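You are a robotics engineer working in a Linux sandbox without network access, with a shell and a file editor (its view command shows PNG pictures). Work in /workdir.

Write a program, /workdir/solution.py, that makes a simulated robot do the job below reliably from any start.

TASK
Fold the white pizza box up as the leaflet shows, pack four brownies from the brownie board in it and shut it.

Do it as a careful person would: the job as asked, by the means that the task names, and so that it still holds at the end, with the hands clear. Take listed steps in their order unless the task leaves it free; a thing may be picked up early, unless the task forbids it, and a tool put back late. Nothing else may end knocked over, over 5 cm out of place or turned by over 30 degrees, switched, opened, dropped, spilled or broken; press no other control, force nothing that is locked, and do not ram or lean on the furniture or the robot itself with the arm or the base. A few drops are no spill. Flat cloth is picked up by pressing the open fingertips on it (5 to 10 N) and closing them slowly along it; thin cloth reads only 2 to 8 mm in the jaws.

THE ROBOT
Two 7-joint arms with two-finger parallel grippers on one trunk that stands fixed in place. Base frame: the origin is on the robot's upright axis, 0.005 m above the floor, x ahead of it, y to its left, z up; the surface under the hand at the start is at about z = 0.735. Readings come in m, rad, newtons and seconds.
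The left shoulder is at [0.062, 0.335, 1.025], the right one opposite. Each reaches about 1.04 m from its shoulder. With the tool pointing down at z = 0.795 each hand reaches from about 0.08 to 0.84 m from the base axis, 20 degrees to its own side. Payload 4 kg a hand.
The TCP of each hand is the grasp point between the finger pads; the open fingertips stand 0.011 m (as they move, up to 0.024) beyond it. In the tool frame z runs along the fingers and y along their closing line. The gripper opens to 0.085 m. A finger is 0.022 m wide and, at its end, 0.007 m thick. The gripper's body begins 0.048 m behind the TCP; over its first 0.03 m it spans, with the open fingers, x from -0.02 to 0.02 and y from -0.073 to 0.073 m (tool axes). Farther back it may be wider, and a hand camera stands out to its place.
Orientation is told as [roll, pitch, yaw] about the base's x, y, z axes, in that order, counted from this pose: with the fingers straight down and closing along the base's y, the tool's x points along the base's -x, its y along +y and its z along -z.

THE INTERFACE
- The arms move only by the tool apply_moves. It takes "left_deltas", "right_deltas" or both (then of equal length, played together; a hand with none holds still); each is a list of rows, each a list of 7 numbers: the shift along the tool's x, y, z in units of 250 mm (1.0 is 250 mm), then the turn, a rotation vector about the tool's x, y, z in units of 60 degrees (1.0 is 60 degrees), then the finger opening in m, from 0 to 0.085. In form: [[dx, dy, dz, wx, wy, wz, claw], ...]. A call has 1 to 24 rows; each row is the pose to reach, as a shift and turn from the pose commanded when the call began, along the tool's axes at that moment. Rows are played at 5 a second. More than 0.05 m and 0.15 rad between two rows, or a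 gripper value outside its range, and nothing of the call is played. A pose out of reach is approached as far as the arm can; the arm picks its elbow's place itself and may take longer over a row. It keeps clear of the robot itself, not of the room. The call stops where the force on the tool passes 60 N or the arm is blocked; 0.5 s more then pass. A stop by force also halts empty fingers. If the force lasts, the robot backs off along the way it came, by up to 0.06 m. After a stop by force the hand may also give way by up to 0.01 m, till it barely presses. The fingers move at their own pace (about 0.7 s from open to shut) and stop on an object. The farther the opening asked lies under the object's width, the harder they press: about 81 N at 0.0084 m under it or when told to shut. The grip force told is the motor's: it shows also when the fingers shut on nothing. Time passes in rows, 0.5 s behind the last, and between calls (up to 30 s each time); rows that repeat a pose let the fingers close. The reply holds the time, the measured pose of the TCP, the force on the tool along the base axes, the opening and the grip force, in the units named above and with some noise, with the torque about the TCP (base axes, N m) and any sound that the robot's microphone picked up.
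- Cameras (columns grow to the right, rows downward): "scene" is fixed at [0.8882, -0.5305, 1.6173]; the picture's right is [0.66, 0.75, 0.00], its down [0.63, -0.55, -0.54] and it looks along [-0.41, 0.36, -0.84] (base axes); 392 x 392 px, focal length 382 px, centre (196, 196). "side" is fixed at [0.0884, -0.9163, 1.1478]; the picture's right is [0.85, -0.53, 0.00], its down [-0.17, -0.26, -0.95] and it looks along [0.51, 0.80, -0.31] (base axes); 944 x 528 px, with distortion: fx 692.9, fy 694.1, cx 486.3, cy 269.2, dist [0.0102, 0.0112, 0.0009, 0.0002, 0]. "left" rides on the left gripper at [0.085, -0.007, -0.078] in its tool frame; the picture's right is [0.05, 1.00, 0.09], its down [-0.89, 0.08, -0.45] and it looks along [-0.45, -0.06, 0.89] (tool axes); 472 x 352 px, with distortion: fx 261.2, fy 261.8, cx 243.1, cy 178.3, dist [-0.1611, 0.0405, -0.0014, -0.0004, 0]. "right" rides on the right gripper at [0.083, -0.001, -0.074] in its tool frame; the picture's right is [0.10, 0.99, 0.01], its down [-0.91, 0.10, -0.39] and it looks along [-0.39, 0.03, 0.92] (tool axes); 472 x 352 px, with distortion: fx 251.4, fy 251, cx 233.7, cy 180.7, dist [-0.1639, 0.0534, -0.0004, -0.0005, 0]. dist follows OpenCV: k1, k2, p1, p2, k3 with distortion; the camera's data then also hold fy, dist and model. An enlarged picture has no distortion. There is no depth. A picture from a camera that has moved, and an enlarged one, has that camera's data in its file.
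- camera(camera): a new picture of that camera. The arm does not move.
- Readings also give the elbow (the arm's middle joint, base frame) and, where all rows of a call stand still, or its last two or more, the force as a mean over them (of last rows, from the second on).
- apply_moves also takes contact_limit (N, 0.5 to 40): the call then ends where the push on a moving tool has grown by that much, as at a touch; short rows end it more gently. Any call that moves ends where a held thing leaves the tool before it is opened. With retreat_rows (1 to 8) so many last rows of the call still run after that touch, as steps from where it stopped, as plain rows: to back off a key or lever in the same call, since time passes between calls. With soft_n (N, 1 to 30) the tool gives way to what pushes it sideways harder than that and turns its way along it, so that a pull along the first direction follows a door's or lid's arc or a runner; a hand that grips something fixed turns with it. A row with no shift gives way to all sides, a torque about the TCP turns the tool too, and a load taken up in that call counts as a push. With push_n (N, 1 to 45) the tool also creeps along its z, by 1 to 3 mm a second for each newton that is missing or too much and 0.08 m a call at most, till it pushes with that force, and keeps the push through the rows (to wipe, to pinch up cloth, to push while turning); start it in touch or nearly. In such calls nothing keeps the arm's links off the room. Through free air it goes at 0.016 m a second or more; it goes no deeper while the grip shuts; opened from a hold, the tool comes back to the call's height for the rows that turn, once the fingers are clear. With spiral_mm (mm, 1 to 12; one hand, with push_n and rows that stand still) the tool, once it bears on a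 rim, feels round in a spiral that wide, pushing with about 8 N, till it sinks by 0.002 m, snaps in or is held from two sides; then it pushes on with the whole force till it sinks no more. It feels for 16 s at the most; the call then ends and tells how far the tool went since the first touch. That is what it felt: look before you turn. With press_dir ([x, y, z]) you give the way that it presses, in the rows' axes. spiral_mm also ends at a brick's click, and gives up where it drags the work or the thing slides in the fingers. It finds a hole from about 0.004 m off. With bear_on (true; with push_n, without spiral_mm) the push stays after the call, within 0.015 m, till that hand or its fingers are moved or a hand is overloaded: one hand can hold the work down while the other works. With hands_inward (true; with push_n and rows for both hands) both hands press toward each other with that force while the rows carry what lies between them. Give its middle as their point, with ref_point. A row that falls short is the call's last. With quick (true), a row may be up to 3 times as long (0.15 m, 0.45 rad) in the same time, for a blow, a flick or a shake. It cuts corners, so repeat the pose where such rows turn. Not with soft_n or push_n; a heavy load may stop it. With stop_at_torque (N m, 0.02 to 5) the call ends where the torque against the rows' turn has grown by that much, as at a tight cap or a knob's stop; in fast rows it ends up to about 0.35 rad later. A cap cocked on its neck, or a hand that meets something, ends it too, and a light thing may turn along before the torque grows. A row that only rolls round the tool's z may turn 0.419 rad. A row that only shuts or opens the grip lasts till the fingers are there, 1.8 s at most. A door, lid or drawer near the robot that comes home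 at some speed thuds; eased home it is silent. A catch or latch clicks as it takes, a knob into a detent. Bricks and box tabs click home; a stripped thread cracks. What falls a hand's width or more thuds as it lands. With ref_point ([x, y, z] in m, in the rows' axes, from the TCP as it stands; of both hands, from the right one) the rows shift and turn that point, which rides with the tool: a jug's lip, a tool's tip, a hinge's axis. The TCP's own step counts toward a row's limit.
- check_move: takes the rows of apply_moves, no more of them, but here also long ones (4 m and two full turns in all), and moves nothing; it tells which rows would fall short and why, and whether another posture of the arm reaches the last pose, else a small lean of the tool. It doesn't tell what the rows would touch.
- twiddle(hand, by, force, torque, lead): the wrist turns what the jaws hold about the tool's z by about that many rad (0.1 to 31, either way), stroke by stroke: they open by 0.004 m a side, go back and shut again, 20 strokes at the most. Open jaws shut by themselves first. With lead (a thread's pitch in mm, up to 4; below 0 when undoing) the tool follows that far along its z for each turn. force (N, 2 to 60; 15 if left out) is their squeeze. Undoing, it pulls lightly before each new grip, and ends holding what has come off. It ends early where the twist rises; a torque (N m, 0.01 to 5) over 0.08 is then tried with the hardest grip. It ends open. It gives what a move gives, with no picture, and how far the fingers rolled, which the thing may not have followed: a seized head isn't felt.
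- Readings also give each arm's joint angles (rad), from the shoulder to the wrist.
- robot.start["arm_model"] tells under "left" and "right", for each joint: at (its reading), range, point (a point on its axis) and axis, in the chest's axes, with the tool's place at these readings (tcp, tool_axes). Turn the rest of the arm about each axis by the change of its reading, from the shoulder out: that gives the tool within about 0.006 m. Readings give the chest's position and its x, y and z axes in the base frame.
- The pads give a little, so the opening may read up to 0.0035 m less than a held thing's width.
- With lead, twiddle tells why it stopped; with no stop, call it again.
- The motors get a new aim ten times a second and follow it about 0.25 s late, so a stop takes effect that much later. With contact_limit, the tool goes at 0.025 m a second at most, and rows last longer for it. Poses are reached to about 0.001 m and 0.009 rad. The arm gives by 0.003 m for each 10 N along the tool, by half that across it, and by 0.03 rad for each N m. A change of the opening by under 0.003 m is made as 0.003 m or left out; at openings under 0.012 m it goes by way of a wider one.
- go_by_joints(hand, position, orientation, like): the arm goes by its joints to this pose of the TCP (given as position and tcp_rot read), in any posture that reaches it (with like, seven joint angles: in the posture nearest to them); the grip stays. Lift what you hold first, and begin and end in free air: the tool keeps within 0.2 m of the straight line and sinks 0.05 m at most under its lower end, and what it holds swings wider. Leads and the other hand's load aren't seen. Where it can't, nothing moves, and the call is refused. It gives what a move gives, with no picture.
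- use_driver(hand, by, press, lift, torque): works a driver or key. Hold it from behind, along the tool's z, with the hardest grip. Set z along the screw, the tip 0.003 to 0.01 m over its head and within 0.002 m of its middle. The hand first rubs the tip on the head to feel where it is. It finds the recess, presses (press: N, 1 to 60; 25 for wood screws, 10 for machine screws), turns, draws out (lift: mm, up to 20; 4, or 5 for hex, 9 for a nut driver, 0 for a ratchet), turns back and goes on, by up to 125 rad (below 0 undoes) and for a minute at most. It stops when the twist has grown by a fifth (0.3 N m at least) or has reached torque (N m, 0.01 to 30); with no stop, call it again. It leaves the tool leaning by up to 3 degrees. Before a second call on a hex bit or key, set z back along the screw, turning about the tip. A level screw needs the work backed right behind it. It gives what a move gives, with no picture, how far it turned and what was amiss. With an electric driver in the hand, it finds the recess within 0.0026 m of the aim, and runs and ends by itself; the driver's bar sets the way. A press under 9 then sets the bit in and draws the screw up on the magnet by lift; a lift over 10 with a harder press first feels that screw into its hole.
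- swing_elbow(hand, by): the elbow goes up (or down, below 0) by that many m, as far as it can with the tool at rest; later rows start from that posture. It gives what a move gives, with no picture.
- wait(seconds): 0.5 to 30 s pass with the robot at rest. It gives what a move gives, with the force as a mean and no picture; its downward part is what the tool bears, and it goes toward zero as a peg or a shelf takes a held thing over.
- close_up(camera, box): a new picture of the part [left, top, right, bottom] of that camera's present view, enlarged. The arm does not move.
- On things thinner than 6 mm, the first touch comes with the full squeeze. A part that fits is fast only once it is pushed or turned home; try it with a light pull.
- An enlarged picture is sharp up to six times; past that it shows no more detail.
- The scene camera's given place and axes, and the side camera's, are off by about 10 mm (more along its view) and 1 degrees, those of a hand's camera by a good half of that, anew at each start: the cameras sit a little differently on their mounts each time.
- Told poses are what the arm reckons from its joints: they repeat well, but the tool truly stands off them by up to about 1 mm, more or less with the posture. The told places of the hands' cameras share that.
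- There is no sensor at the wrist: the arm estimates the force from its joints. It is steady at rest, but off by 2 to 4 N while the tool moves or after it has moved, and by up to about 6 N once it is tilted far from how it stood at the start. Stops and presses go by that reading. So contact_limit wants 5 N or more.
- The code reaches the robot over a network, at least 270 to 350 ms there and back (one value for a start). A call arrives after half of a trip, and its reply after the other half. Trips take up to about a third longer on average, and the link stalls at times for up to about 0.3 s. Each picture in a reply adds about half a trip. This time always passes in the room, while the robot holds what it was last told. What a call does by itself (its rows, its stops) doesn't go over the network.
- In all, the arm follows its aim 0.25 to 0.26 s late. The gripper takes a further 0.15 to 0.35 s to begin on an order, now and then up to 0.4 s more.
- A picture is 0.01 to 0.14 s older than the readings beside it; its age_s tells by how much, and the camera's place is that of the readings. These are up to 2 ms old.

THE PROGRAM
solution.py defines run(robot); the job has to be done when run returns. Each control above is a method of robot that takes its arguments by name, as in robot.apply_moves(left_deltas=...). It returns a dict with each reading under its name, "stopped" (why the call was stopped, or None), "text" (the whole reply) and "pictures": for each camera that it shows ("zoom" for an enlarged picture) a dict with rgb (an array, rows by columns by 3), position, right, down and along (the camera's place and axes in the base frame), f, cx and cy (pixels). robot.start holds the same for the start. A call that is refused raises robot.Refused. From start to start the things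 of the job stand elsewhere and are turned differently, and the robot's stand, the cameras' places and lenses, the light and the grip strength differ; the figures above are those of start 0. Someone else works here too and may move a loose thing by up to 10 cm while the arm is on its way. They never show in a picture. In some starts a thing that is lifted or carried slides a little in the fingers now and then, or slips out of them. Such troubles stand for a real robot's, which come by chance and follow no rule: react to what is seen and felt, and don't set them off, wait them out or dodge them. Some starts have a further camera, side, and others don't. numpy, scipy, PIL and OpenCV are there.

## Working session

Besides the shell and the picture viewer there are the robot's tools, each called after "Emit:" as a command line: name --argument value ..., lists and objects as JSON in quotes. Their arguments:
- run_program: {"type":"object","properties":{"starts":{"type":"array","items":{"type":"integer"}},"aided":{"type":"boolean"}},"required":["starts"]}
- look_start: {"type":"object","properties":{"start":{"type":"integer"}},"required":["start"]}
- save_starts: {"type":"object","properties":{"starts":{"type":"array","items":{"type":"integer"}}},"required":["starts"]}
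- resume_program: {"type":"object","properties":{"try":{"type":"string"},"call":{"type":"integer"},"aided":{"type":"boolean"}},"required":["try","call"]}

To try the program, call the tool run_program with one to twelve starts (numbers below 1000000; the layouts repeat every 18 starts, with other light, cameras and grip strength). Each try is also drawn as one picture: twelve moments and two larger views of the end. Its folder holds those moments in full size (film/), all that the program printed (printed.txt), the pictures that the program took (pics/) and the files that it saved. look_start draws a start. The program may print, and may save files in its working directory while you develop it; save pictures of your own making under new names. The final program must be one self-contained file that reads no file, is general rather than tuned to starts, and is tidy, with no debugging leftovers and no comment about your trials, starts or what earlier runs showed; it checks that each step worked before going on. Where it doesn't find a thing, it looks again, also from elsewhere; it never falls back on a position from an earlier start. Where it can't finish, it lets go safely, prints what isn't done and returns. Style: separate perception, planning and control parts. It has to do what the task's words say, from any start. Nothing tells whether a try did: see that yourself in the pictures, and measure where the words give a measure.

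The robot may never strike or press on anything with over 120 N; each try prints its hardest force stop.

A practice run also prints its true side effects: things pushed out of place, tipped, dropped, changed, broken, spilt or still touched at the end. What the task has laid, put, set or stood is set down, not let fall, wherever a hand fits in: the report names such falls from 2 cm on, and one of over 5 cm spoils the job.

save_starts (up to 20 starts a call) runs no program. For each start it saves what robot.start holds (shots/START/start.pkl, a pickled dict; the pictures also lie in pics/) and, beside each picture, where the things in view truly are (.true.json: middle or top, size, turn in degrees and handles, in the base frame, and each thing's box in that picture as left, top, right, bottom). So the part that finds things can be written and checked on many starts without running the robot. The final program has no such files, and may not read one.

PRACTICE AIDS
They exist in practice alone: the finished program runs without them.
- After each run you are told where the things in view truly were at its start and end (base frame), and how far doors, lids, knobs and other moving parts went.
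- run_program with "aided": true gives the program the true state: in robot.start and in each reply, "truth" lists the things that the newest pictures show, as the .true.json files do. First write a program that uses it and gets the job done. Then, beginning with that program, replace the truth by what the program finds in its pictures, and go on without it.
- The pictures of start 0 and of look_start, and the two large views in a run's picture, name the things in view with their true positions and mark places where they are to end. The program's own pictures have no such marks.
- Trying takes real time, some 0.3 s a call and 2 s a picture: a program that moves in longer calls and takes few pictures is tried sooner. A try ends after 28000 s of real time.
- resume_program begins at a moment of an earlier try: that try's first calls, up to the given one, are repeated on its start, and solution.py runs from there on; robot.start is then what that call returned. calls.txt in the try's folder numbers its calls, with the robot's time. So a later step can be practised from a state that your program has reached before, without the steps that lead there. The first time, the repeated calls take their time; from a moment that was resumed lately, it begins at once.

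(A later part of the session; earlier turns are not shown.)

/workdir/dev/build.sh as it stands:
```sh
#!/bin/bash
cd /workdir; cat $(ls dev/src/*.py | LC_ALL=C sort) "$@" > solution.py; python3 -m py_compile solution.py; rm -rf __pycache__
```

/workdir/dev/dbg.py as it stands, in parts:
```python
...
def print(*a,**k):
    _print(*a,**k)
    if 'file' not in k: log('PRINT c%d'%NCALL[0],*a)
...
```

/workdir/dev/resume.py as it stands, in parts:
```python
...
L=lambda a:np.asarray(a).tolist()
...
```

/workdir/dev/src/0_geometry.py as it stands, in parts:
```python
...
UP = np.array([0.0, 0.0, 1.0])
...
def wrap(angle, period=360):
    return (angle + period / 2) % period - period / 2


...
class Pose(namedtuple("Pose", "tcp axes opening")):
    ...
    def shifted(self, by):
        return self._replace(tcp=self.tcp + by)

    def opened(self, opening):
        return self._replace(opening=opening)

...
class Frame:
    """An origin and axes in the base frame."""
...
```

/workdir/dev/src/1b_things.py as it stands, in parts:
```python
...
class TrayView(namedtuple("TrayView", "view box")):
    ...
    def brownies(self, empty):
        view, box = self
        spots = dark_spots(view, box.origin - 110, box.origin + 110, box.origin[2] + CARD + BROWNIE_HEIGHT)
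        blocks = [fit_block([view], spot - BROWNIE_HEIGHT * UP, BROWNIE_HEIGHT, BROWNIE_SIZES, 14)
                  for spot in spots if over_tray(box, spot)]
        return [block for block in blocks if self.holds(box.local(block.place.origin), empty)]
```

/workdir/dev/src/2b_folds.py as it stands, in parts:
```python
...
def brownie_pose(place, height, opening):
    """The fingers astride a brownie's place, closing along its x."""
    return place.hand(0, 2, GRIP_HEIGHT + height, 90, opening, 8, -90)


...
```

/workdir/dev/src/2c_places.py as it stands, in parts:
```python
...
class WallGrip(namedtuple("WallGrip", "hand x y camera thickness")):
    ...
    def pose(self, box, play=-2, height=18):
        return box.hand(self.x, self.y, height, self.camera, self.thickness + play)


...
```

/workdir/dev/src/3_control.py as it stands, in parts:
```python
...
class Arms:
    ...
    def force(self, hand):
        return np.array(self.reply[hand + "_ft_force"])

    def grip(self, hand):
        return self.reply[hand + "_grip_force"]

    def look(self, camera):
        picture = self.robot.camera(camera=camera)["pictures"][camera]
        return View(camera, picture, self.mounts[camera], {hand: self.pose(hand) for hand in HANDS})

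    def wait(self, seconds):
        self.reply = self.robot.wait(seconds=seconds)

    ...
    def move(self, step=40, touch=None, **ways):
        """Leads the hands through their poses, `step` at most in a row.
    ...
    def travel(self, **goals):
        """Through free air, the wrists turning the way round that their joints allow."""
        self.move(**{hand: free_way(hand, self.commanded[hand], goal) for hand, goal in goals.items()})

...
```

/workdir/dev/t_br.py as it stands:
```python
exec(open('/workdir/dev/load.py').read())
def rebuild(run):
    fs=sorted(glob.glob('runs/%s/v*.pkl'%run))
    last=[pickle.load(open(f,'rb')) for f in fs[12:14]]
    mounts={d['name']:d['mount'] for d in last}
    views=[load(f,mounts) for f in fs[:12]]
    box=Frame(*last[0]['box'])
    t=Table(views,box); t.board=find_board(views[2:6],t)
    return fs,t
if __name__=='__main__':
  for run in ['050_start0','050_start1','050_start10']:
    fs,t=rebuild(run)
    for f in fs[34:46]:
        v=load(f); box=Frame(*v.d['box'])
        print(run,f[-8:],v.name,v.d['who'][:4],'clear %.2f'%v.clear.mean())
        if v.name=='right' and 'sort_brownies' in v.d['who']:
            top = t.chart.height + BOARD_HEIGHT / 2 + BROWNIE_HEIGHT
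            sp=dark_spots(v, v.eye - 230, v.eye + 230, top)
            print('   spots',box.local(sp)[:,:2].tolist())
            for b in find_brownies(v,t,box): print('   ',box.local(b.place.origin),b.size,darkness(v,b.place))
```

Emit:
resume_program --try "066_start8" --call 316 --aided true

```text
start 8: the program ran to its end; ended at 687 s after 8 calls; force stops 0; side effects: brownie broken; brownie is still touched; picture: runs/068_start8/film.png
truly, at the start (base frame, m): white pizza box middle [0.531, 0.191, 0.741], turned -100.0 degrees; brownie middle [0.425, -0.118, 0.764], turned -172.0 degrees; white pizza box inside top [0.533, 0.191, 0.742], turned -100.0 degrees; brownie middle [0.493, -0.177, 0.764], turned -79.0 degrees; brownie middle [0.35, -0.161, 0.764], turned -179.0 degrees; brownie middle [0.416, -0.237, 0.764], turned -153.0 degrees; brownie board middle [0.435, -0.183, 0.745], turned -53.0 degrees; white pizza box front wall middle [0.434, 0.208, 0.741], turned to -0.0 degrees (shut 90.0, open 0.0); white pizza box wall top middle [0.41, 0.212, 0.741], turned to -0.0 degrees (shut 90.0, open 0.0); white pizza box inner wall middle [0.386, 0.216, 0.741], turned to 0.0 degrees (shut 90.0, open 0.0); white pizza box right front ear middle [0.414, 0.102, 0.741], turned to -0.0 degrees (shut 90.0, open 0.0); white pizza box right side middle [0.512, 0.084, 0.741], turned to 0.0 degrees (shut 90.0, open 0.0); white pizza box left front ear middle [0.451, 0.315, 0.741], turned to -0.0 degrees (shut 90.0, open 0.0); white pizza box left side middle [0.55, 0.298, 0.741], turned to 0.0 degrees (shut 90.0, open 0.0); box leaflet middle [0.8, -0.28, 0.872], turned -82.0 degrees; white pizza box back wall middle [0.628, 0.174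, 0.741], turned to -0.0 degrees (shut 90.0, open 0.0)
truly, at the end (base frame, m): white pizza box middle [0.452, 0.166, 0.741], turned -30.0 degrees; brownie middle [0.44, 0.215, 0.755], turned 149.0 degrees; brownie middle [0.493, -0.177, 0.764], turned -79.0 degrees; brownie middle [0.416, -0.237, 0.764], turned -153.0 degrees; brownie middle [0.426, -0.118, 0.764], turned -171.0 degrees; brownie board middle [0.435, -0.183, 0.745], turned -53.0 degrees; white pizza box lid flap middle [0.526, 0.291, 0.916], turned to 49.0 degrees (shut 90.0, open 0.0); white pizza box left lid wing middle [0.442, 0.31, 0.84], turned to 90.9 degrees (shut 90.0, open 0.0); white pizza box front wall middle [0.413, 0.1, 0.763], turned to 89.4 degrees (shut 90.0, open 0.0); white pizza box wall top middle [0.415, 0.103, 0.785], turned to 80.5 degrees (shut 90.0, open 0.0); white pizza box inner wall middle [0.417, 0.106, 0.764], turned to 98.4 degrees (shut 90.0, open 0.0); white pizza box lid middle [0.52, 0.281, 0.833], turned to 40.0 degrees (shut 90.0, open 0.0); white pizza box left front ear middle [0.363, 0.133, 0.763], turned to 89.5 degrees (shut 90.0, open 0.0); white pizza box right side middle [0.527, 0.122, 0.763], turned to 88.6 degrees (shut 90.0, open 0.0); white pizza box right lid wing middle [0.583, 0.227, 0.84], turned to 92.4 degrees (shut 90.0, open 0.0); white pizza box left back ear middle [0.435, 0.26, 0.763], turned to 92.5 degrees (shut 90.0, open 0.0)
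truly, parts that move: white pizza box front wall turns from 90 (shut) to 0 (open) degrees: -0 at the start, -0 to 89.4 on the way, 89.4 at the end; white pizza box wall top turns from 90 (shut) to 0 (open) degrees: -0 at the start, -0 to 80.5 on the way, 80.5 at the end; white pizza box inner wall turns from 90 (shut) to 0 (open) degrees: 0 at the start, 0 to 98.4 on the way, 98.4 at the end; white pizza box right front ear turns from 90 (shut) to 0 (open) degrees: -0 at the start, -0 to -0 on the way, -0 at the end; white pizza box right side turns from 90 (shut) to 0 (open) degrees: 0 at the start, 0 to 88.6 on the way, 88.6 at the end; white pizza box left front ear turns from 90 (shut) to 0 (open) degrees: -0 at the start, -0 to 89.5 on the way, 89.5 at the end; white pizza box left side turns from 90 (shut) to 0 (open) degrees: 0 at the start, 0 to 0 on the way, 0 at the end; white pizza box back wall turns from 90 (shut) to 0 (open) degrees: -0 at the start, -0 to -0 on the way, -0 at the end
time: 675.7
left_position: [0.4798, 0.4, 1.0306]
left_tcp_rot: [-0.005, 0.0, 2.093]
left_ft_force: [1.7, 0.1, 0.5]
left_wrist_torque: [0.02, 0.09, -0.11]
left_width: 0.085
left_grip_force: 0.0
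left_joint angles: [-0.375, 0.311, -0.284, 1.55, 0.091, 1.288, 1.129]
left_elbow: [0.1759, 0.3819, 1.426]
right_position: [0.4256, -0.1185, 0.7778]
right_tcp_rot: [0.0, 0.138, -1.414]
right_ft_force: [-2.7, -0.2, -1.0]
right_wrist_torque: [0.18, -0.53, 0.01]
right_width: 0.0425
right_grip_force: 0.0
right_joint angles: [0.262, 0.672, -0.229, 1.974, 0.019, 0.469, 1.271]
right_elbow: [0.3129, -0.2679, 1.3549]
right joints allow a turn about the tool's z of: [5.411, -2.793]
chest position: [0.0001, -0.0001, 1.0249]
chest axes: [[1.0, 0.0, 0.0], [0.0, 1.0, 0.0], [0.0, 0.0, 1.0]]
stopped in row 2 (right hand): the held thing left the tool; the commanded pose is now the measured one
start 4.2 0.0 [-2.7 -0.2 -1. ]
7.2 8.1 1.6 [-2.6 -0.3 -0.1]
w 8.1 1.6 [-2.6 -0.1 -0.2]
10.4 10.4 0.9 [-1.4 -0.7 -0.6]
w 10.4 0.4 [-1.5 -0.7 -0.5]
w 10.4 0.9 [-1.5 -0.6 -0.5]
w 10.4 0.3 [-1.5 -0.6 -0.5]
w 10.4 1.4 [-1.5 -0.6 -0.5]
```

```bash
cd /workdir && grep -c "left the tool" runs/067_start8/log.txt; for r in runs/066_start{0,7,8} runs/059_start{0,1,3,4,5} runs/050_start{0,1,10}; do echo $r $(grep -E "left the tool|take" $r/log.txt | sed 's/.*! \(c[0-9]*\).*/!\1/; s/ t[0-9]* v[0-9]* take//; s/(.*//' | tail -9); done; cat > /tmp/code <<'E'
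p=A.pose('right')
def st(n): print(n,'%.1f'%(46.7-A.pose('right').opening),A.grip('right'),A.force('right'))
st('start')
A.look('right'); print([b for b in brownies() if abs(b['centre'][1]+.118)<.01])
for q in (4.0,7.2,10.4):
    A.move(right=[p.opened(46.7-q)]*2); st(q)
    A.wait(.5); st('w')
E
python3 dev/resume.py 066_8 69 "$(cat /tmp/code)"
```

```text
3
runs/066_start0 !c152 !c160 c283 sq9.9 f3.9 c311 sq9.9 f4.3 c339 sq10.1 f4.3 c367 sq10.1 f4.2
runs/066_start7 !c153 !c245 !c247 c289 sq7.0 f4.1 !c315 c317 sq6.2 f3.2 c357 sq6.5 f4.0 !c382 c386 sq9.8 f5.1
runs/066_start8 !c289 c291 sq8.5 f3.3 !c316 !c319 c320 sq10.4 f0.6 !c345 c348 sq10.6 f4.6 !c374 c376 sq8.1 f3.2
runs/059_start0 !c161 c297 sq9.9 f3.6 c322 sq9.9 f3.5 c347 sq9.9 f3.9
runs/059_start1 !c193 c317 sq6.9 f2.4 c342 sq9.4 f0.6 !c343 c368 sq10.5 f0.4 !c369 !c391 c395 sq9.4 f3.4
runs/059_start3 !c181
runs/059_start4 c300 sq10.0 f2.5 c325 sq10.6 f3.1 !c330 c371 sq10.0 f2.7 !c419 c422 sq10.7 f2.9
runs/059_start5
runs/050_start0 !c146
runs/050_start1
runs/050_start10 c264 sq10.3 f3.6 !c269
([452.0117844010998, 166.26613308210983, 739.1656125944781], -30.608064768531747)
```

Emit:
resume_program --try "066_start8" --call 315 --aided true

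```text
start 8: the program ran to its end; ended at 683 s after 7 calls; force stops 0; side effects: brownie is still touched; picture: runs/069_start8/film.png
truly, at the start (base frame, m): white pizza box middle [0.531, 0.191, 0.741], turned -100.0 degrees; brownie middle [0.425, -0.118, 0.764], turned -172.0 degrees; white pizza box inside top [0.533, 0.191, 0.742], turned -100.0 degrees; brownie middle [0.493, -0.177, 0.764], turned -79.0 degrees; brownie middle [0.35, -0.161, 0.764], turned -179.0 degrees; brownie middle [0.416, -0.237, 0.764], turned -153.0 degrees; brownie board middle [0.435, -0.183, 0.745], turned -53.0 degrees; white pizza box front wall middle [0.434, 0.208, 0.741], turned to -0.0 degrees (shut 90.0, open 0.0); white pizza box wall top middle [0.41, 0.212, 0.741], turned to -0.0 degrees (shut 90.0, open 0.0); white pizza box inner wall middle [0.386, 0.216, 0.741], turned to 0.0 degrees (shut 90.0, open 0.0); white pizza box right front ear middle [0.414, 0.102, 0.741], turned to -0.0 degrees (shut 90.0, open 0.0); white pizza box right side middle [0.512, 0.084, 0.741], turned to 0.0 degrees (shut 90.0, open 0.0); white pizza box left front ear middle [0.451, 0.315, 0.741], turned to -0.0 degrees (shut 90.0, open 0.0); white pizza box left side middle [0.55, 0.298, 0.741], turned to 0.0 degrees (shut 90.0, open 0.0); box leaflet middle [0.8, -0.28, 0.872], turned -82.0 degrees; white pizza box back wall middle [0.628, 0.174, 0.741], turned to -0.0 degrees (shut 90.0, open 0.0)
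truly, at the end (base frame, m): white pizza box middle [0.452, 0.166, 0.741], turned -30.0 degrees; brownie middle [0.44, 0.215, 0.755], turned 149.0 degrees; brownie middle [0.493, -0.177, 0.764], turned -79.0 degrees; brownie middle [0.416, -0.237, 0.764], turned -153.0 degrees; brownie middle [0.425, -0.118, 0.764], turned -171.0 degrees; brownie board middle [0.435, -0.183, 0.745], turned -53.0 degrees; white pizza box lid flap middle [0.526, 0.291, 0.916], turned to 49.0 degrees (shut 90.0, open 0.0); white pizza box left lid wing middle [0.442, 0.31, 0.84], turned to 90.9 degrees (shut 90.0, open 0.0); white pizza box front wall middle [0.413, 0.1, 0.763], turned to 89.4 degrees (shut 90.0, open 0.0); white pizza box wall top middle [0.415, 0.103, 0.785], turned to 80.5 degrees (shut 90.0, open 0.0); white pizza box inner wall middle [0.417, 0.106, 0.764], turned to 98.4 degrees (shut 90.0, open 0.0); white pizza box lid middle [0.52, 0.281, 0.833], turned to 40.0 degrees (shut 90.0, open 0.0); white pizza box left front ear middle [0.363, 0.133, 0.763], turned to 89.5 degrees (shut 90.0, open 0.0); white pizza box right side middle [0.527, 0.122, 0.763], turned to 88.6 degrees (shut 90.0, open 0.0); white pizza box right lid wing middle [0.583, 0.227, 0.84], turned to 92.4 degrees (shut 90.0, open 0.0); white pizza box left back ear middle [0.435, 0.26, 0.763], turned to 92.5 degrees (shut 90.0, open 0.0)
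truly, parts that move: white pizza box front wall turns from 90 (shut) to 0 (open) degrees: -0 at the start, -0 to 89.4 on the way, 89.4 at the end; white pizza box wall top turns from 90 (shut) to 0 (open) degrees: -0 at the start, -0 to 80.5 on the way, 80.5 at the end; white pizza box inner wall turns from 90 (shut) to 0 (open) degrees: 0 at the start, 0 to 98.4 on the way, 98.4 at the end; white pizza box right front ear turns from 90 (shut) to 0 (open) degrees: -0 at the start, -0 to -0 on the way, -0 at the end; white pizza box right side turns from 90 (shut) to 0 (open) degrees: 0 at the start, 0 to 88.6 on the way, 88.6 at the end; white pizza box left front ear turns from 90 (shut) to 0 (open) degrees: -0 at the start, -0 to 89.5 on the way, 89.5 at the end; white pizza box left side turns from 90 (shut) to 0 (open) degrees: 0 at the start, 0 to 0 on the way, 0 at the end; white pizza box back wall turns from 90 (shut) to 0 (open) degrees: -0 at the start, -0 to -0 on the way, -0 at the end
start 0.3 0.3 [-2.8  0.5 -1.5]
[{'name': 'brownie', 'centre': [0.425, -0.118, 0.764], 'size': [0.047, 0.047, 0.025], 'yaw': -171.0, 'tilt': 0, 'foot_top_z': [0.751, 0.776]}]
4.0 5.0 1.4 [-2.1  0.8 -0.6]
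w 5.0 1.2 [-1.9  0.9 -0.5]
7.2 7.3 2.6 [-2.5  0.7 -1.2]
w 7.3 2.3 [-2.8  0.7 -1.2]
10.4 10.4 4.5 [-2.8  0.5  1.1]
w 10.4 4.5 [-2.8  0.4  1.1]
```

```bash
cd /workdir && for r in runs/066_start{0,7,8} runs/059_start{1,4}; do echo $r $(grep -E "play l w[23]" $r/log.txt | sed 's/.*play l//; s/e(.*//' | head -3); done; cat > /tmp/code <<'E'
A.move(right=[A.pose('right').shifted(120*UP).opened(85)])
A.look('right')
B=[t for t in brownies() if t['centre'][1]<0]; size=47
for t,pat in zip(B,([-0.3,2.8,5.9],[4.5],[7.5])):
    place=Frame([*np.array(t['centre'][:2])*1000,t['foot_top_z'][0]*1000],wrap(t['yaw'],90))
    A.travel(right=brownie_pose(place, 60, size + 15)); A.move(12,right=[brownie_pose(place,0,size+15)])
    def go(q):
        n=NCALL[0]; A.move(right=[brownie_pose(place,0,size-q)]*2); return '!'*(NCALL[0]-n-1)
    out=[]; low=0
    for k in range(36):
        go(-6); f=''.join(go(q) or '.' for q in pat)
        if '!' in f: A.wait(.5)
        out.append('%s%.0f/%.1f'%(f,size-A.pose('right').opening,A.grip('right')))
        low=low+1 if A.grip('right')<0.7 else 0
        if low>2: break
    print(pat,' '.join(out))
    go(-12); A.move(right=[brownie_pose(place, 60, size + 15)])
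E
python3 dev/resume.py 066_8 69 "$(cat /tmp/code)"
```

```text
runs/066_start0 w2.8 g75 w2.8 g49 w24.8 g0
runs/066_start7 w2.7 g41 w39.9 g0 w2.7 g42
runs/066_start8 w2.7 g49 w2.7 g48 w25.0 g0
runs/059_start1 w3.2 g23 w2.9 g24 w24.8 g0
runs/059_start4 w2.8 g77 w2.8 g77 w24.9 g0
([452.0117844010998, 166.26613308210983, 739.1656125944781], -30.608064768531747)
```

Emit:
resume_program --try "066_start8" --call 310 --aided true

```text
start 8: the program ran to its end; ended at 1030 s after 240 calls; force stops 0; side effects: brownie broken; brownie broken; brownie broken; picture: runs/070_start8/film.png
truly, at the start (base frame, m): white pizza box middle [0.531, 0.191, 0.741], turned -100.0 degrees; brownie middle [0.425, -0.118, 0.764], turned -172.0 degrees; white pizza box inside top [0.533, 0.191, 0.742], turned -100.0 degrees; brownie middle [0.493, -0.177, 0.764], turned -79.0 degrees; brownie middle [0.35, -0.161, 0.764], turned -179.0 degrees; brownie middle [0.416, -0.237, 0.764], turned -153.0 degrees; brownie board middle [0.435, -0.183, 0.745], turned -53.0 degrees; white pizza box front wall middle [0.434, 0.208, 0.741], turned to -0.0 degrees (shut 90.0, open 0.0); white pizza box wall top middle [0.41, 0.212, 0.741], turned to -0.0 degrees (shut 90.0, open 0.0); white pizza box inner wall middle [0.386, 0.216, 0.741], turned to 0.0 degrees (shut 90.0, open 0.0); white pizza box right front ear middle [0.414, 0.102, 0.741], turned to -0.0 degrees (shut 90.0, open 0.0); white pizza box right side middle [0.512, 0.084, 0.741], turned to 0.0 degrees (shut 90.0, open 0.0); white pizza box left front ear middle [0.451, 0.315, 0.741], turned to -0.0 degrees (shut 90.0, open 0.0); white pizza box left side middle [0.55, 0.298, 0.741], turned to 0.0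 degrees (shut 90.0, open 0.0); box leaflet middle [0.8, -0.28, 0.872], turned -82.0 degrees; white pizza box back wall middle [0.628, 0.174, 0.741], turned to -0.0 degrees (shut 90.0, open 0.0)
truly, at the end (base frame, m): white pizza box middle [0.452, 0.166, 0.741], turned -30.0 degrees; brownie middle [0.44, 0.215, 0.755], turned 149.0 degrees; brownie middle [0.493, -0.176, 0.764], turned -79.0 degrees; brownie middle [0.416, -0.237, 0.764], turned -153.0 degrees; brownie middle [0.425, -0.118, 0.764], turned -172.0 degrees; brownie board middle [0.435, -0.183, 0.745], turned -53.0 degrees; white pizza box lid flap middle [0.526, 0.291, 0.916], turned to 49.0 degrees (shut 90.0, open 0.0); white pizza box left lid wing middle [0.442, 0.31, 0.84], turned to 90.9 degrees (shut 90.0, open 0.0); white pizza box wall top middle [0.415, 0.103, 0.785], turned to 80.5 degrees (shut 90.0, open 0.0); white pizza box front wall middle [0.413, 0.1, 0.763], turned to 89.4 degrees (shut 90.0, open 0.0); white pizza box lid middle [0.52, 0.281, 0.833], turned to 40.0 degrees (shut 90.0, open 0.0); white pizza box inner wall middle [0.417, 0.106, 0.764], turned to 98.4 degrees (shut 90.0, open 0.0); white pizza box left front ear middle [0.363, 0.133, 0.763], turned to 89.5 degrees (shut 90.0, open 0.0); white pizza box right side middle [0.527, 0.122, 0.763], turned to 88.6 degrees (shut 90.0, open 0.0); white pizza box right lid wing middle [0.583, 0.227, 0.84], turned to 92.4 degrees (shut 90.0, open 0.0); white pizza box left back ear middle [0.435, 0.26, 0.763], turned to 92.5 degrees (shut 90.0, open 0.0)
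truly, parts that move: white pizza box front wall turns from 90 (shut) to 0 (open) degrees: -0 at the start, -0 to 89.4 on the way, 89.4 at the end; white pizza box wall top turns from 90 (shut) to 0 (open) degrees: -0 at the start, -0 to 80.5 on the way, 80.5 at the end; white pizza box inner wall turns from 90 (shut) to 0 (open) degrees: 0 at the start, 0 to 98.4 on the way, 98.4 at the end; white pizza box right front ear turns from 90 (shut) to 0 (open) degrees: -0 at the start, -0 to -0 on the way, -0 at the end; white pizza box right side turns from 90 (shut) to 0 (open) degrees: 0 at the start, 0 to 88.6 on the way, 88.6 at the end; white pizza box left front ear turns from 90 (shut) to 0 (open) degrees: -0 at the start, -0 to 89.5 on the way, 89.5 at the end; white pizza box left side turns from 90 (shut) to 0 (open) degrees: 0 at the start, 0 to 88.6 on the way, 88.6 at the end; white pizza box back wall turns from 90 (shut) to 0 (open) degrees: -0 at the start, -0 to 33 on the way, 33 at the end
[-0.3, 2.8, 5.9] ..!6/0.7 ...6/1.6 ...5/1.6 ...5/0.2 ...5/1.1 ...6/1.6 ...6/0.7 ...5/1.2 ...5/1.1 ...5/0.4 ...5/0.4 ...6/1.2 ...6/0.9 ...5/0.6 ...5/0.4 ...5/1.0 ...6/0.9 ...6/0.3 ...6/0.1 ...6/0.5
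[4.5] .4/1.3 .4/1.8 .5/1.3 .5/1.6 .2/0.9 .4/0.8 .4/1.4 .4/1.3 .4/1.3 .4/1.6 .4/1.2 .4/1.1 .4/1.1 .4/0.9 .4/1.2 .4/0.7 .4/0.9 .4/0.7 .4/1.4 .4/1.1 .4/1.3 .4/1.1 .4/1.0 .4/0.8 .4/0.7 .4/1.1 .4/1.1 .4/1.6 .4/1.1 .4/0.4 .4/0.7 .4/0.6 .4/0.9 .4/1.3 .4/1.6 .4/1.6
[7.5] .8/9.6 .7/1.1 .6/0.9 .6/1.0 .7/1.5 .7/1.0 .7/1.7 .7/1.2 .6/1.0 .6/0.5 .7/1.1 .7/1.3 .7/1.0 .7/1.2 .6/1.0 .6/0.5 .7/1.1 .7/1.3 .7/1.3 .6/0.7 .6/1.1 .7/1.0 .7/0.9 .7/1.1 .6/1.4 .7/0.8 .7/1.0 .7/1.7 .7/0.9 .6/1.5 .7/1.2 .7/0.8 .7/1.2 .7/1.0 .6/1.0 .7/1.4
```

```bash
cd /workdir && grep "left the tool" runs/067_start8/log.txt | cut -c1-30 | paste -s; cat > /tmp/code <<'E'
A.move(right=[A.pose('right').shifted(120*UP).opened(85)])
A.look('right')
B=[t for t in brownies() if t['centre'][1]<0]; size=47
r=robot.check_move(right_deltas=[[0,0,0,0,0,0,.08]]); print([k for k in r if 'right' in k or 'time' in k])
r=robot.camera(camera='scene'); print([k for k in r if 'right' in k or 'time' in k])
quick='right_width' in r
for t,pat in zip(B,([-0.3,2.8,5.9],[4.5],[7.5])):
    place=Frame([*np.array(t['centre'][:2])*1000,t['foot_top_z'][0]*1000],wrap(t['yaw'],90))
    A.travel(right=brownie_pose(place, 60, size + 15)); A.move(12,right=[brownie_pose(place,0,size+15)])
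    h=0
    for k in range(3):
        A.move(right=[brownie_pose(place,h,size+6)]*2)
        for q in pat:
            t0=A.reply['time']; h=0.6-h
            A.move(right=[brownie_pose(place,h,size-q)]); R=[A.reply]
            if q>0:
                for _ in range(3): R.append(robot.camera(camera='scene') if quick else robot.wait(seconds=.5))
                print(q,'!'*bool(A.reply['stopped']),' '.join('%.1fs %.1f/%.1f'%(r['time']-t0,size-r['right_width']*1000,r['right_grip_force']) for r in R))
            A.wait(.5)
    A.move(right=[brownie_pose(place,0,size+12)]*2); A.move(right=[brownie_pose(place, 60, size + 15)])
E
python3 dev/resume.py 066_8 69 "$(cat /tmp/code)"
```

```text
  ! c14 stopped in row 2 (righ	  ! c64 stopped in row 2 (righ	  ! c79 stopped in row 2 (righ
([452.0117844010998, 166.26613308210983, 739.1656125944781], -30.608064768531747)
```

Emit:
resume_program --try "066_start8" --call 310 --aided true

```text
start 8: the program ran to its end; ended at 792 s after 91 calls; force stops 0; side effects: brownie broken; brownie broken; picture: runs/071_start8/film.png
truly, at the start (base frame, m): white pizza box middle [0.531, 0.191, 0.741], turned -100.0 degrees; brownie middle [0.425, -0.118, 0.764], turned -172.0 degrees; white pizza box inside top [0.533, 0.191, 0.742], turned -100.0 degrees; brownie middle [0.493, -0.177, 0.764], turned -79.0 degrees; brownie middle [0.35, -0.161, 0.764], turned -179.0 degrees; brownie middle [0.416, -0.237, 0.764], turned -153.0 degrees; brownie board middle [0.435, -0.183, 0.745], turned -53.0 degrees; white pizza box front wall middle [0.434, 0.208, 0.741], turned to -0.0 degrees (shut 90.0, open 0.0); white pizza box wall top middle [0.41, 0.212, 0.741], turned to -0.0 degrees (shut 90.0, open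 0.0); white pizza box inner wall middle [0.386, 0.216, 0.741], turned to 0.0 degrees (shut 90.0, open 0.0); white pizza box right front ear middle [0.414, 0.102, 0.741], turned to -0.0 degrees (shut 90.0, open 0.0); white pizza box right side middle [0.512, 0.084, 0.741], turned to 0.0 degrees (shut 90.0, open 0.0); white pizza box left front ear middle [0.451, 0.315, 0.741], turned to -0.0 degrees (shut 90.0, open 0.0); white pizza box left side middle [0.55, 0.298, 0.741], turned to 0.0 degrees (shut 90.0, open 0.0); box leaflet middle [0.8, -0.28, 0.872], turned -82.0 degrees; white pizza box back wall middle [0.628, 0.174, 0.741], turned to -0.0 degrees (shut 90.0, open 0.0)
truly, at the end (base frame, m): white pizza box middle [0.452, 0.166, 0.741], turned -30.0 degrees; brownie middle [0.44, 0.215, 0.755], turned 149.0 degrees; brownie middle [0.494, -0.176, 0.764], turned -79.0 degrees; brownie middle [0.416, -0.236, 0.764], turned -153.0 degrees; brownie middle [0.425, -0.118, 0.764], turned -172.0 degrees; brownie board middle [0.435, -0.183, 0.745], turned -53.0 degrees; white pizza box lid flap middle [0.526, 0.291, 0.916], turned to 49.0 degrees (shut 90.0, open 0.0); white pizza box left lid wing middle [0.442, 0.31, 0.84], turned to 90.9 degrees (shut 90.0, open 0.0); white pizza box wall top middle [0.415, 0.103, 0.785], turned to 80.5 degrees (shut 90.0, open 0.0); white pizza box front wall middle [0.413, 0.1, 0.763], turned to 89.4 degrees (shut 90.0, open 0.0); white pizza box lid middle [0.52, 0.281, 0.833], turned to 40.0 degrees (shut 90.0, open 0.0); white pizza box inner wall middle [0.417, 0.106, 0.764], turned to 98.4 degrees (shut 90.0, open 0.0); white pizza box left front ear middle [0.363, 0.133, 0.763], turned to 89.5 degrees (shut 90.0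, open 0.0); white pizza box right side middle [0.527, 0.122, 0.763], turned to 88.6 degrees (shut 90.0, open 0.0); white pizza box right lid wing middle [0.583, 0.227, 0.84], turned to 92.4 degrees (shut 90.0, open 0.0); white pizza box left back ear middle [0.435, 0.26, 0.763], turned to 92.5 degrees (shut 90.0, open 0.0)
truly, parts that move: white pizza box front wall turns from 90 (shut) to 0 (open) degrees: -0 at the start, -0 to 89.4 on the way, 89.4 at the end; white pizza box wall top turns from 90 (shut) to 0 (open) degrees: -0 at the start, -0 to 80.5 on the way, 80.5 at the end; white pizza box inner wall turns from 90 (shut) to 0 (open) degrees: 0 at the start, 0 to 98.4 on the way, 98.4 at the end; white pizza box right front ear turns from 90 (shut) to 0 (open) degrees: -0 at the start, -0 to -0 on the way, -0 at the end; white pizza box right side turns from 90 (shut) to 0 (open) degrees: 0 at the start, 0 to 88.6 on the way, 88.6 at the end; white pizza box left front ear turns from 90 (shut) to 0 (open) degrees: -0 at the start, -0 to 89.5 on the way, 89.5 at the end; white pizza box left side turns from 90 (shut) to 0 (open) degrees: 0 at the start, 0 to 88.6 on the way, 88.6 at the end; white pizza box back wall turns from 90 (shut) to 0 (open) degrees: -0 at the start, -0 to 33 on the way, 33 at the end
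[]
[]
2.8  1.5s 2.5/1.4 2.9s 2.5/1.7 4.3s 2.1/1.2 5.6s 2.5/0.7
5.9  1.5s 13.9/10.7 2.8s 5.7/1.6 4.3s 5.7/0.5 5.7s 5.7/0.9
2.8  1.6s 2.5/0.1 2.9s 2.5/0.1 4.2s 2.5/0.1 5.6s 2.5/0.1
5.9  1.5s 5.3/1.3 2.9s 5.3/0.9 4.2s 5.3/1.6 5.5s 5.3/0.7
2.8  1.6s 2.5/0.1 2.9s 2.5/0.1 4.3s 2.5/0.1 5.6s 2.5/0.0
5.9  1.6s 5.3/1.1 2.9s 5.3/1.2 4.3s 5.3/0.4 5.6s 5.3/0.9
4.5  1.6s 4.1/1.4 2.9s 4.1/1.1 4.2s 4.1/1.4 5.6s 4.1/0.7
4.5  1.6s 12.7/5.7 2.9s 3.7/0.8 4.3s 3.7/1.0 5.6s 3.7/0.1
4.5  1.5s 4.5/1.4 2.9s 4.5/0.4 4.2s 4.5/1.2 5.5s 4.5/1.0
7.5  1.5s 6.8/2.4 2.9s 6.8/2.7 4.2s 6.8/2.3 5.6s 6.8/2.6
7.5  1.5s 9.2/3.4 2.8s 8.8/3.6 4.2s 8.8/3.7 5.5s 8.8/4.2
7.5  1.6s 8.4/2.8 2.9s 8.4/2.8 4.3s 8.4/3.2 5.6s 8.4/3.3
```

```bash
cd /workdir && cat > /tmp/code <<'E'
p=A.pose('right'); size=44
def go(q,n=1): A.move(right=[p.opened(size-q)]*n); return size-A.pose('right').opening-q
for pat in ([-6,2],[-1,2.2],[-6,4.5],[-6,7.5],[-6,10],[-25,7.5],[-6,2,5.2],[-6,2,9]):
    out=[]
    for k in range(14):
        for q in pat[:-1]: go(q,2)
        a=go(pat[-1]); f=A.grip('right'); b=go(pat[-1])
        out.append('%.1f'%b+('(%.0f/%.0f)'%(a,f) if abs(a-b)>.9 or f>A.grip('right')+1.5 else ''))
    print(pat,'F%.1f'%A.grip('right'),' '.join(out))
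go(-10)
E
python3 dev/resume.py 066_8 69 "$(cat /tmp/code)"
```

```text
([452.0117844010998, 166.26613308210983, 739.1656125944781], -30.608064768531747)
```

Emit:
resume_program --try "066_start8" --call 316

```text
start 8: the program ran to its end; ended at 1200 s after 370 calls; force stops 0; side effects: brownie broken; picture: runs/072_start8/film.png
truly, at the start (base frame, m): white pizza box middle [0.531, 0.191, 0.741], turned -100.0 degrees; brownie middle [0.425, -0.118, 0.764], turned -172.0 degrees; white pizza box inside top [0.533, 0.191, 0.742], turned -100.0 degrees; brownie middle [0.493, -0.177, 0.764], turned -79.0 degrees; brownie middle [0.35, -0.161, 0.764], turned -179.0 degrees; brownie middle [0.416, -0.237, 0.764], turned -153.0 degrees; brownie board middle [0.435, -0.183, 0.745], turned -53.0 degrees; white pizza box front wall middle [0.434, 0.208, 0.741], turned to -0.0 degrees (shut 90.0, open 0.0); white pizza box wall top middle [0.41, 0.212, 0.741], turned to -0.0 degrees (shut 90.0, open 0.0); white pizza box inner wall middle [0.386, 0.216, 0.741], turned to 0.0 degrees (shut 90.0, open 0.0); white pizza box right front ear middle [0.414, 0.102, 0.741], turned to -0.0 degrees (shut 90.0, open 0.0); white pizza box right side middle [0.512, 0.084, 0.741], turned to 0.0 degrees (shut 90.0, open 0.0); white pizza box left front ear middle [0.451, 0.315, 0.741], turned to -0.0 degrees (shut 90.0, open 0.0); white pizza box left side middle [0.55, 0.298, 0.741], turned to 0.0 degrees (shut 90.0, open 0.0); box leaflet middle [0.8, -0.28, 0.872], turned -82.0 degrees; white pizza box back wall middle [0.628, 0.174, 0.741], turned to -0.0 degrees (shut 90.0, open 0.0)
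truly, at the end (base frame, m): white pizza box middle [0.452, 0.166, 0.741], turned -30.0 degrees; brownie middle [0.44, 0.215, 0.755], turned 149.0 degrees; brownie middle [0.493, -0.177, 0.764], turned -79.0 degrees; brownie middle [0.416, -0.237, 0.764], turned -153.0 degrees; brownie middle [0.425, -0.113, 0.764], turned -171.0 degrees; brownie board middle [0.435, -0.183, 0.745], turned -53.0 degrees; white pizza box lid flap middle [0.526, 0.291, 0.916], turned to 49.0 degrees (shut 90.0, open 0.0); white pizza box left lid wing middle [0.442, 0.31, 0.84], turned to 90.9 degrees (shut 90.0, open 0.0); white pizza box front wall middle [0.413, 0.1, 0.763], turned to 89.4 degrees (shut 90.0, open 0.0); white pizza box wall top middle [0.415, 0.103, 0.785], turned to 80.5 degrees (shut 90.0, open 0.0); white pizza box inner wall middle [0.417, 0.106, 0.764], turned to 98.4 degrees (shut 90.0, open 0.0); white pizza box lid middle [0.52, 0.281, 0.833], turned to 40.0 degrees (shut 90.0, open 0.0); white pizza box left front ear middle [0.363, 0.133, 0.763], turned to 89.5 degrees (shut 90.0, open 0.0); white pizza box right side middle [0.527, 0.122, 0.763], turned to 88.6 degrees (shut 90.0, open 0.0); white pizza box right lid wing middle [0.583, 0.227, 0.84], turned to 92.4 degrees (shut 90.0, open 0.0); white pizza box left back ear middle [0.435, 0.26, 0.763], turned to 92.5 degrees (shut 90.0, open 0.0)
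truly, parts that move: white pizza box front wall turns from 90 (shut) to 0 (open) degrees: -0 at the start, -0 to 89.4 on the way, 89.4 at the end; white pizza box wall top turns from 90 (shut) to 0 (open) degrees: -0 at the start, -0 to 80.5 on the way, 80.5 at the end; white pizza box inner wall turns from 90 (shut) to 0 (open) degrees: 0 at the start, 0 to 98.4 on the way, 98.4 at the end; white pizza box right front ear turns from 90 (shut) to 0 (open) degrees: -0 at the start, -0 to -0 on the way, -0 at the end; white pizza box right side turns from 90 (shut) to 0 (open) degrees: 0 at the start, 0 to 88.6 on the way, 88.6 at the end; white pizza box left front ear turns from 90 (shut) to 0 (open) degrees: -0 at the start, -0 to 89.5 on the way, 89.5 at the end; white pizza box left side turns from 90 (shut) to 0 (open) degrees: 0 at the start, 0 to 0 on the way, 0 at the end; white pizza box back wall turns from 90 (shut) to 0 (open) degrees: -0 at the start, -0 to -0 on the way, -0 at the end
[-6, 2] F0.8 0.3 -0.1 -0.5 -0.1 -0.5 -0.5 -0.9 -0.1 -0.1 -0.5 -0.5 -0.5 -0.1 -0.1
[-1, 2.2] F0.5 -0.7 -0.7(8/5) -0.7 -0.3 -0.3 -0.3 -0.7 -0.7 -0.7 -0.3 -0.3 -0.3 -0.7 -0.7
[-6, 4.5] F0.4 -0.3 -1.1(5/25) -0.3 -0.3 -0.3 -0.7 -1.1 -1.1 -0.3 -0.7 -0.7 -0.7 -1.1 0.1
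[-6, 7.5] F1.9 -0.2 -0.2 1.0 -0.2 1.4 0.2 -0.2 1.0 -0.2 1.4 0.2 -0.2 0.6 1.4
[-6, 10] F3.9 -0.3 1.2 -0.3 0.5 0.9 -0.7 0.9 -0.3 1.6 0.9 -0.3 1.2 -0.3 0.9
[-25, 7.5] F1.3 0.6 0.6 0.6 1.4 0.2 -0.2 -0.2 0.6 1.0 -0.2 1.0 -0.2 1.0 -0.2
[-6, 2, 5.2] F0.7 0.2 0.2 -1.4(8/7) -0.6 -1.0 -1.0 0.2 -0.6 -0.6 -1.0 -1.0 0.2 0.2 -0.6
[-6, 2, 9] F1.9 -0.5 1.1 -0.1 -0.1 1.1 -0.1 1.5 0.3 -0.1 -0.1 1.1 -0.1 1.1 -0.1
```

```bash
cd /workdir && grep -B1 close_in runs/059_start1/log.txt | head -2 | cut -c1-100; cat > /tmp/code <<'E'
A.move(right=[A.pose('right').shifted(160*UP).opened(85)])
A.look('right')
B=[t for t in brownies() if t['centre'][1]<0]
for t,(q1,q2) in zip(B,PATS):
    size=t['size'][0]*1000
    place=Frame([*np.array(t['centre'][:2])*1000,t['foot_top_z'][0]*1000],wrap(t['yaw'],90))
    A.travel(right=brownie_pose(place, 60, size + 15)); A.move(12,right=[brownie_pose(place,0,size+15)])
    out=[]
    for k in range(22):
        A.move(right=[brownie_pose(place,0 if q1==q2 else 4,size+8)]*3)
        A.move(right=[brownie_pose(place,0,size-q1)]+[brownie_pose(place,0,size-q2)]*(0 if q1==q2 else 3))
        a=size-A.pose('right').opening; f=A.grip('right'); n=NCALL[0]
        A.move(right=[brownie_pose(place,0,size-q2)]*3); b=size-A.pose('right').opening
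        out.append('%.1f/%.1f'%(b,A.grip('right'))+('(%.0f/%.0f)'%(a,f) if abs(a-b)>.9 or f>A.grip('right')+1.5 else '')+'!'*(NCALL[0]-n-1))
    print(size,q1,q2,' '.join(out))
    A.move(right=[brownie_pose(place,0,size+12)]*2); A.move(right=[brownie_pose(place, 60, size + 15)])
E
python3 dev/resume.py 059_1 61 "PATS=[(7.5,7.5),(10,10),(8,6.6),(9.5,6.3)]
$(cat /tmp/code)"
```

```text
c304 t674 v66 locate 0.99 e(-0.1 -0.1 0.4 -0.0) 
c309 t682 v68 close_in (1,-1,13 y2 s41.9/45 t0)(-1,-3,13 y1 s41.0/45 t0) d0.56 w0.00 e(-0.1 -0.1 0.4
([476.2448180749808, 183.63437682324926, 740.065081523386], -19.143157479215336)
```

Emit:
resume_program --try "059_start1" --call 309 --aided true

```text
start 1: the program ran to its end; ended at 1149 s after 298 calls; force stops 0; side effects: brownie broken; brownie broken; brownie broken; brownie broken; picture: runs/073_start1/film.png
truly, at the start (base frame, m): white pizza box middle [0.596, 0.148, 0.742], turned -106.0 degrees; brownie middle [0.547, -0.199, 0.765], turned -112.0 degrees; white pizza box inside top [0.598, 0.147, 0.743], turned -106.0 degrees; brownie middle [0.508, -0.282, 0.765], turned -115.0 degrees; brownie middle [0.492, -0.153, 0.765], turned 117.0 degrees; brownie middle [0.406, -0.209, 0.765], turned 57.0 degrees; brownie board middle [0.494, -0.2, 0.746], turned -39.0 degrees; white pizza box front wall middle [0.501, 0.174, 0.742], turned to -0.0 degrees (shut 90.0, open 0.0); white pizza box wall top middle [0.477, 0.181, 0.742], turned to -0.0 degrees (shut 90.0, open 0.0); white pizza box inner wall middle [0.454, 0.188, 0.742], turned to 0.0 degrees (shut 90.0, open 0.0); white pizza box left front ear middle [0.529, 0.279, 0.742], turned to -0.0 degrees (shut 90.0, open 0.0); white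 pizza box right front ear middle [0.47, 0.071, 0.742], turned to -0.0 degrees (shut 90.0, open 0.0); white pizza box left side middle [0.625, 0.252, 0.742], turned to 0.0 degrees (shut 90.0, open 0.0); white pizza box right side middle [0.567, 0.044, 0.742], turned to 0.0 degrees (shut 90.0, open 0.0); white pizza box back wall middle [0.691, 0.121, 0.742], turned to -0.0 degrees (shut 90.0, open 0.0); white pizza box left back ear middle [0.719, 0.225, 0.742], turned to 0.0 degrees (shut 90.0, open 0.0)
truly, at the end (base frame, m): white pizza box middle [0.475, 0.182, 0.742], turned -19.0 degrees; brownie middle [0.549, -0.196, 0.765], turned -112.0 degrees; white pizza box inside top [0.476, 0.183, 0.743], turned -19.0 degrees; brownie middle [0.51, -0.279, 0.765], turned -115.0 degrees; brownie middle [0.492, -0.153, 0.765], turned 117.0 degrees; brownie middle [0.404, -0.212, 0.765], turned 57.0 degrees; brownie board middle [0.495, -0.201, 0.746], turned -39.0 degrees; white pizza box lid flap middle [0.522, 0.319, 0.917], turned to 48.6 degrees (shut 90.0, open 0.0); white pizza box left lid wing middle [0.435, 0.321, 0.841], turned to 85.7 degrees (shut 90.0, open 0.0); white pizza box lid middle [0.519, 0.308, 0.834], turned to 40.8 degrees (shut 90.0, open 0.0); white pizza box right lid wing middle [0.594, 0.267, 0.841], turned to 81.2 degrees (shut 90.0, open 0.0); white pizza box left back ear middle [0.439, 0.271, 0.764], turned to 92.1 degrees (shut 90.0, open 0.0); white pizza box back wall middle [0.506, 0.272, 0.754], turned to 32.5 degrees (shut 90.0, open 0.0); white pizza box right back ear middle [0.558, 0.229, 0.764], turned to 95.1 degrees (shut 90.0, open 0.0); white pizza box right front ear middle [0.508, 0.093, 0.764], turned to 89.5 degrees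 (shut 90.0, open 0.0); white pizza box wall top middle [0.451, 0.112, 0.785], turned to 81.3 degrees (shut 90.0, open 0.0)
truly, parts that move: white pizza box front wall turns from 90 (shut) to 0 (open) degrees: -0 at the start, -0 to 90.7 on the way, 89.4 at the end; white pizza box wall top turns from 90 (shut) to 0 (open) degrees: -0 at the start, -0 to 98.9 on the way, 81.3 at the end; white pizza box inner wall turns from 90 (shut) to 0 (open) degrees: 0 at the start, 0 to 109.9 on the way, 97.7 at the end; white pizza box left front ear turns from 90 (shut) to 0 (open) degrees: -0 at the start, -9 to 171.4 on the way, 89.5 at the end; white pizza box right front ear turns from 90 (shut) to 0 (open) degrees: -0 at the start, -11.1 to 172 on the way, 89.5 at the end; white pizza box left side turns from 90 (shut) to 0 (open) degrees: 0 at the start, 0 to 138.7 on the way, 88.6 at the end; white pizza box right side turns from 90 (shut) to 0 (open) degrees: 0 at the start, 0 to 139.7 on the way, 88.6 at the end; white pizza box back wall turns from 90 (shut) to 0 (open) degrees: -0 at the start, -0.1 to 82.5 on the way, 32.5 at the end
45.0 7.5 7.5 6.8/2.3 6.8/1.7 6.5/0.4! 7.6/1.2 6.8/0.9 8.3/1.4 6.5/1.0(4/1)! 7.6/1.1 6.8/1.3 8.6/1.4 6.8/1.2 9.0/1.3 6.8/1.0(14/9)! 9.0/1.5 7.6/0.8 6.8/0.4 9.0/0.6 9.0/0.9 6.8/1.0(15/8)! 6.8/0.9 9.0/0.8 6.1/0.0(13/11)!
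45.0 10 10 8.6/2.9 8.6/3.3 8.3/3.3 9.7/0.9(8/3)! 9.4/0.4 9.7/0.7(12/4)! 9.0/1.4! 9.7/0.7 9.4/0.2 10.1/1.3 9.7/1.2 9.4/0.7 10.4/1.2 9.7/0.8(9/5)! 9.4/0.8 9.4/0.8(10/5)! 9.0/1.1(16/10)! 9.4/1.1(12/20)! 9.7/1.7(10/4)! 11.5/0.8 9.4/1.3(16/11)! 9.4/0.2
45.0 8 6.6 5.8/1.8 6.1/2.1 5.8/1.5 6.1/2.2 5.8/1.4 6.1/1.7 6.5/1.1(-1/0) 6.1/0.8 6.1/1.0 6.1/1.0 7.9/1.1 6.5/1.2 6.1/1.3 6.1/1.0 5.8/2.0 7.9/0.9 6.5/0.8 6.1/1.1 6.5/1.1 5.8/1.3 6.1/0.9 5.8/1.6
45.0 9.5 6.3 5.4/1.8 5.8/1.5 5.8/1.5 5.8/0.9 5.8/0.9 5.8/1.8 5.8/1.6 7.9/1.7 1.4/2.0(5/0) 5.4/1.2 6.1/1.0 5.8/0.8 6.1/1.0(-4/0) 5.8/1.2 2.5/1.5(5/0) 5.4/0.6 6.1/1.1 5.8/0.8 5.8/0.3 6.5/0.1 5.8/1.1 5.4/0.7
```

```bash
cd /workdir && grep "left the tool" runs/073_start1/log.txt | sed 's/  ! //; s/ stopped in row /:/; s/ (.*//' | paste -s; cat > /tmp/code <<'E'
A.move(right=[A.pose('right').shifted(160*UP).opened(85)])
A.look('right')
B=[t for t in brownies() if t['centre'][1]<0]
res={n:[] for n in PATS}; L=A.commanded['left']
for t in B:
    size=size0=t['size'][0]*1000
    place=Frame([*np.array(t['centre'][:2])*1000,t['foot_top_z'][0]*1000],wrap(t['yaw'],90))
    A.travel(right=brownie_pose(place, 60, size + 15)); A.move(12,right=[brownie_pose(place,0,size+15)])
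    for k in range(REP):
      for name,(qs,moving) in PATS.items():
        A.move(right=[brownie_pose(place,0,size+8)]*3); n=NCALL[0]
        w=dict(left=[L.shifted(4*UP*(i%2==0)) for i in range(len(qs)+len(qs)%2)]) if moving else {}
        A.move(right=[brownie_pose(place,0,size-q) for q in qs],**w)
        A.move(right=[brownie_pose(place,0,size-qs[-1])]*5); b=size-A.pose('right').opening; f=A.grip('right')
        res[name].append((NCALL[0]-n-2,b-qs[-1],f))
        size=min(size0,size-0.5*(b-f/0.33))
    print(size0,'%.1f'%size)
    A.move(right=[brownie_pose(place,0,size0+12)]*2); A.move(right=[brownie_pose(place, 60, size0 + 15)])
for n,r in res.items():
    r=np.array(r); print(n,''.join('!' if x else '+' if e>0.2 else '.' for x,e,_ in r),np.percentile(r[:,1],(0,50,100)),'F%.1f'%r[:,2].mean())
E
cat > /tmp/pats <<'E'
REP=5
R=lambda s:list(np.arange(6.5,-2.5,-s)[::-1])
D=[6.5,6.2]*5
PATS={'d3':([3],0),'d6':([6.5],0),'d6m':([6.5]*10,1),'dith':(D,0),'dithm':(D,1),'r.5':(R(.5),0),'r.5m':(R(.5),1),'r3m':(R(3.1)+[6.5]*5,1),'Pm':([7.5]+[6.1]*7,1),'r1.6m':(R(1.6)+[6.5]*4,1)}
E
python3 dev/resume.py 059_1 61 "$(cat /tmp/pats /tmp/code)"
```

```text
c13:3	c26:1	c45:2	c51:1	c52:1	c66:1	c76:1	c93:3	c100:1	c104:3	c126:1	c133:3	c137:1	c141:2	c145:2	c152:1
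([476.2448180749808, 183.63437682324926, 740.065081523386], -19.143157479215336)
```

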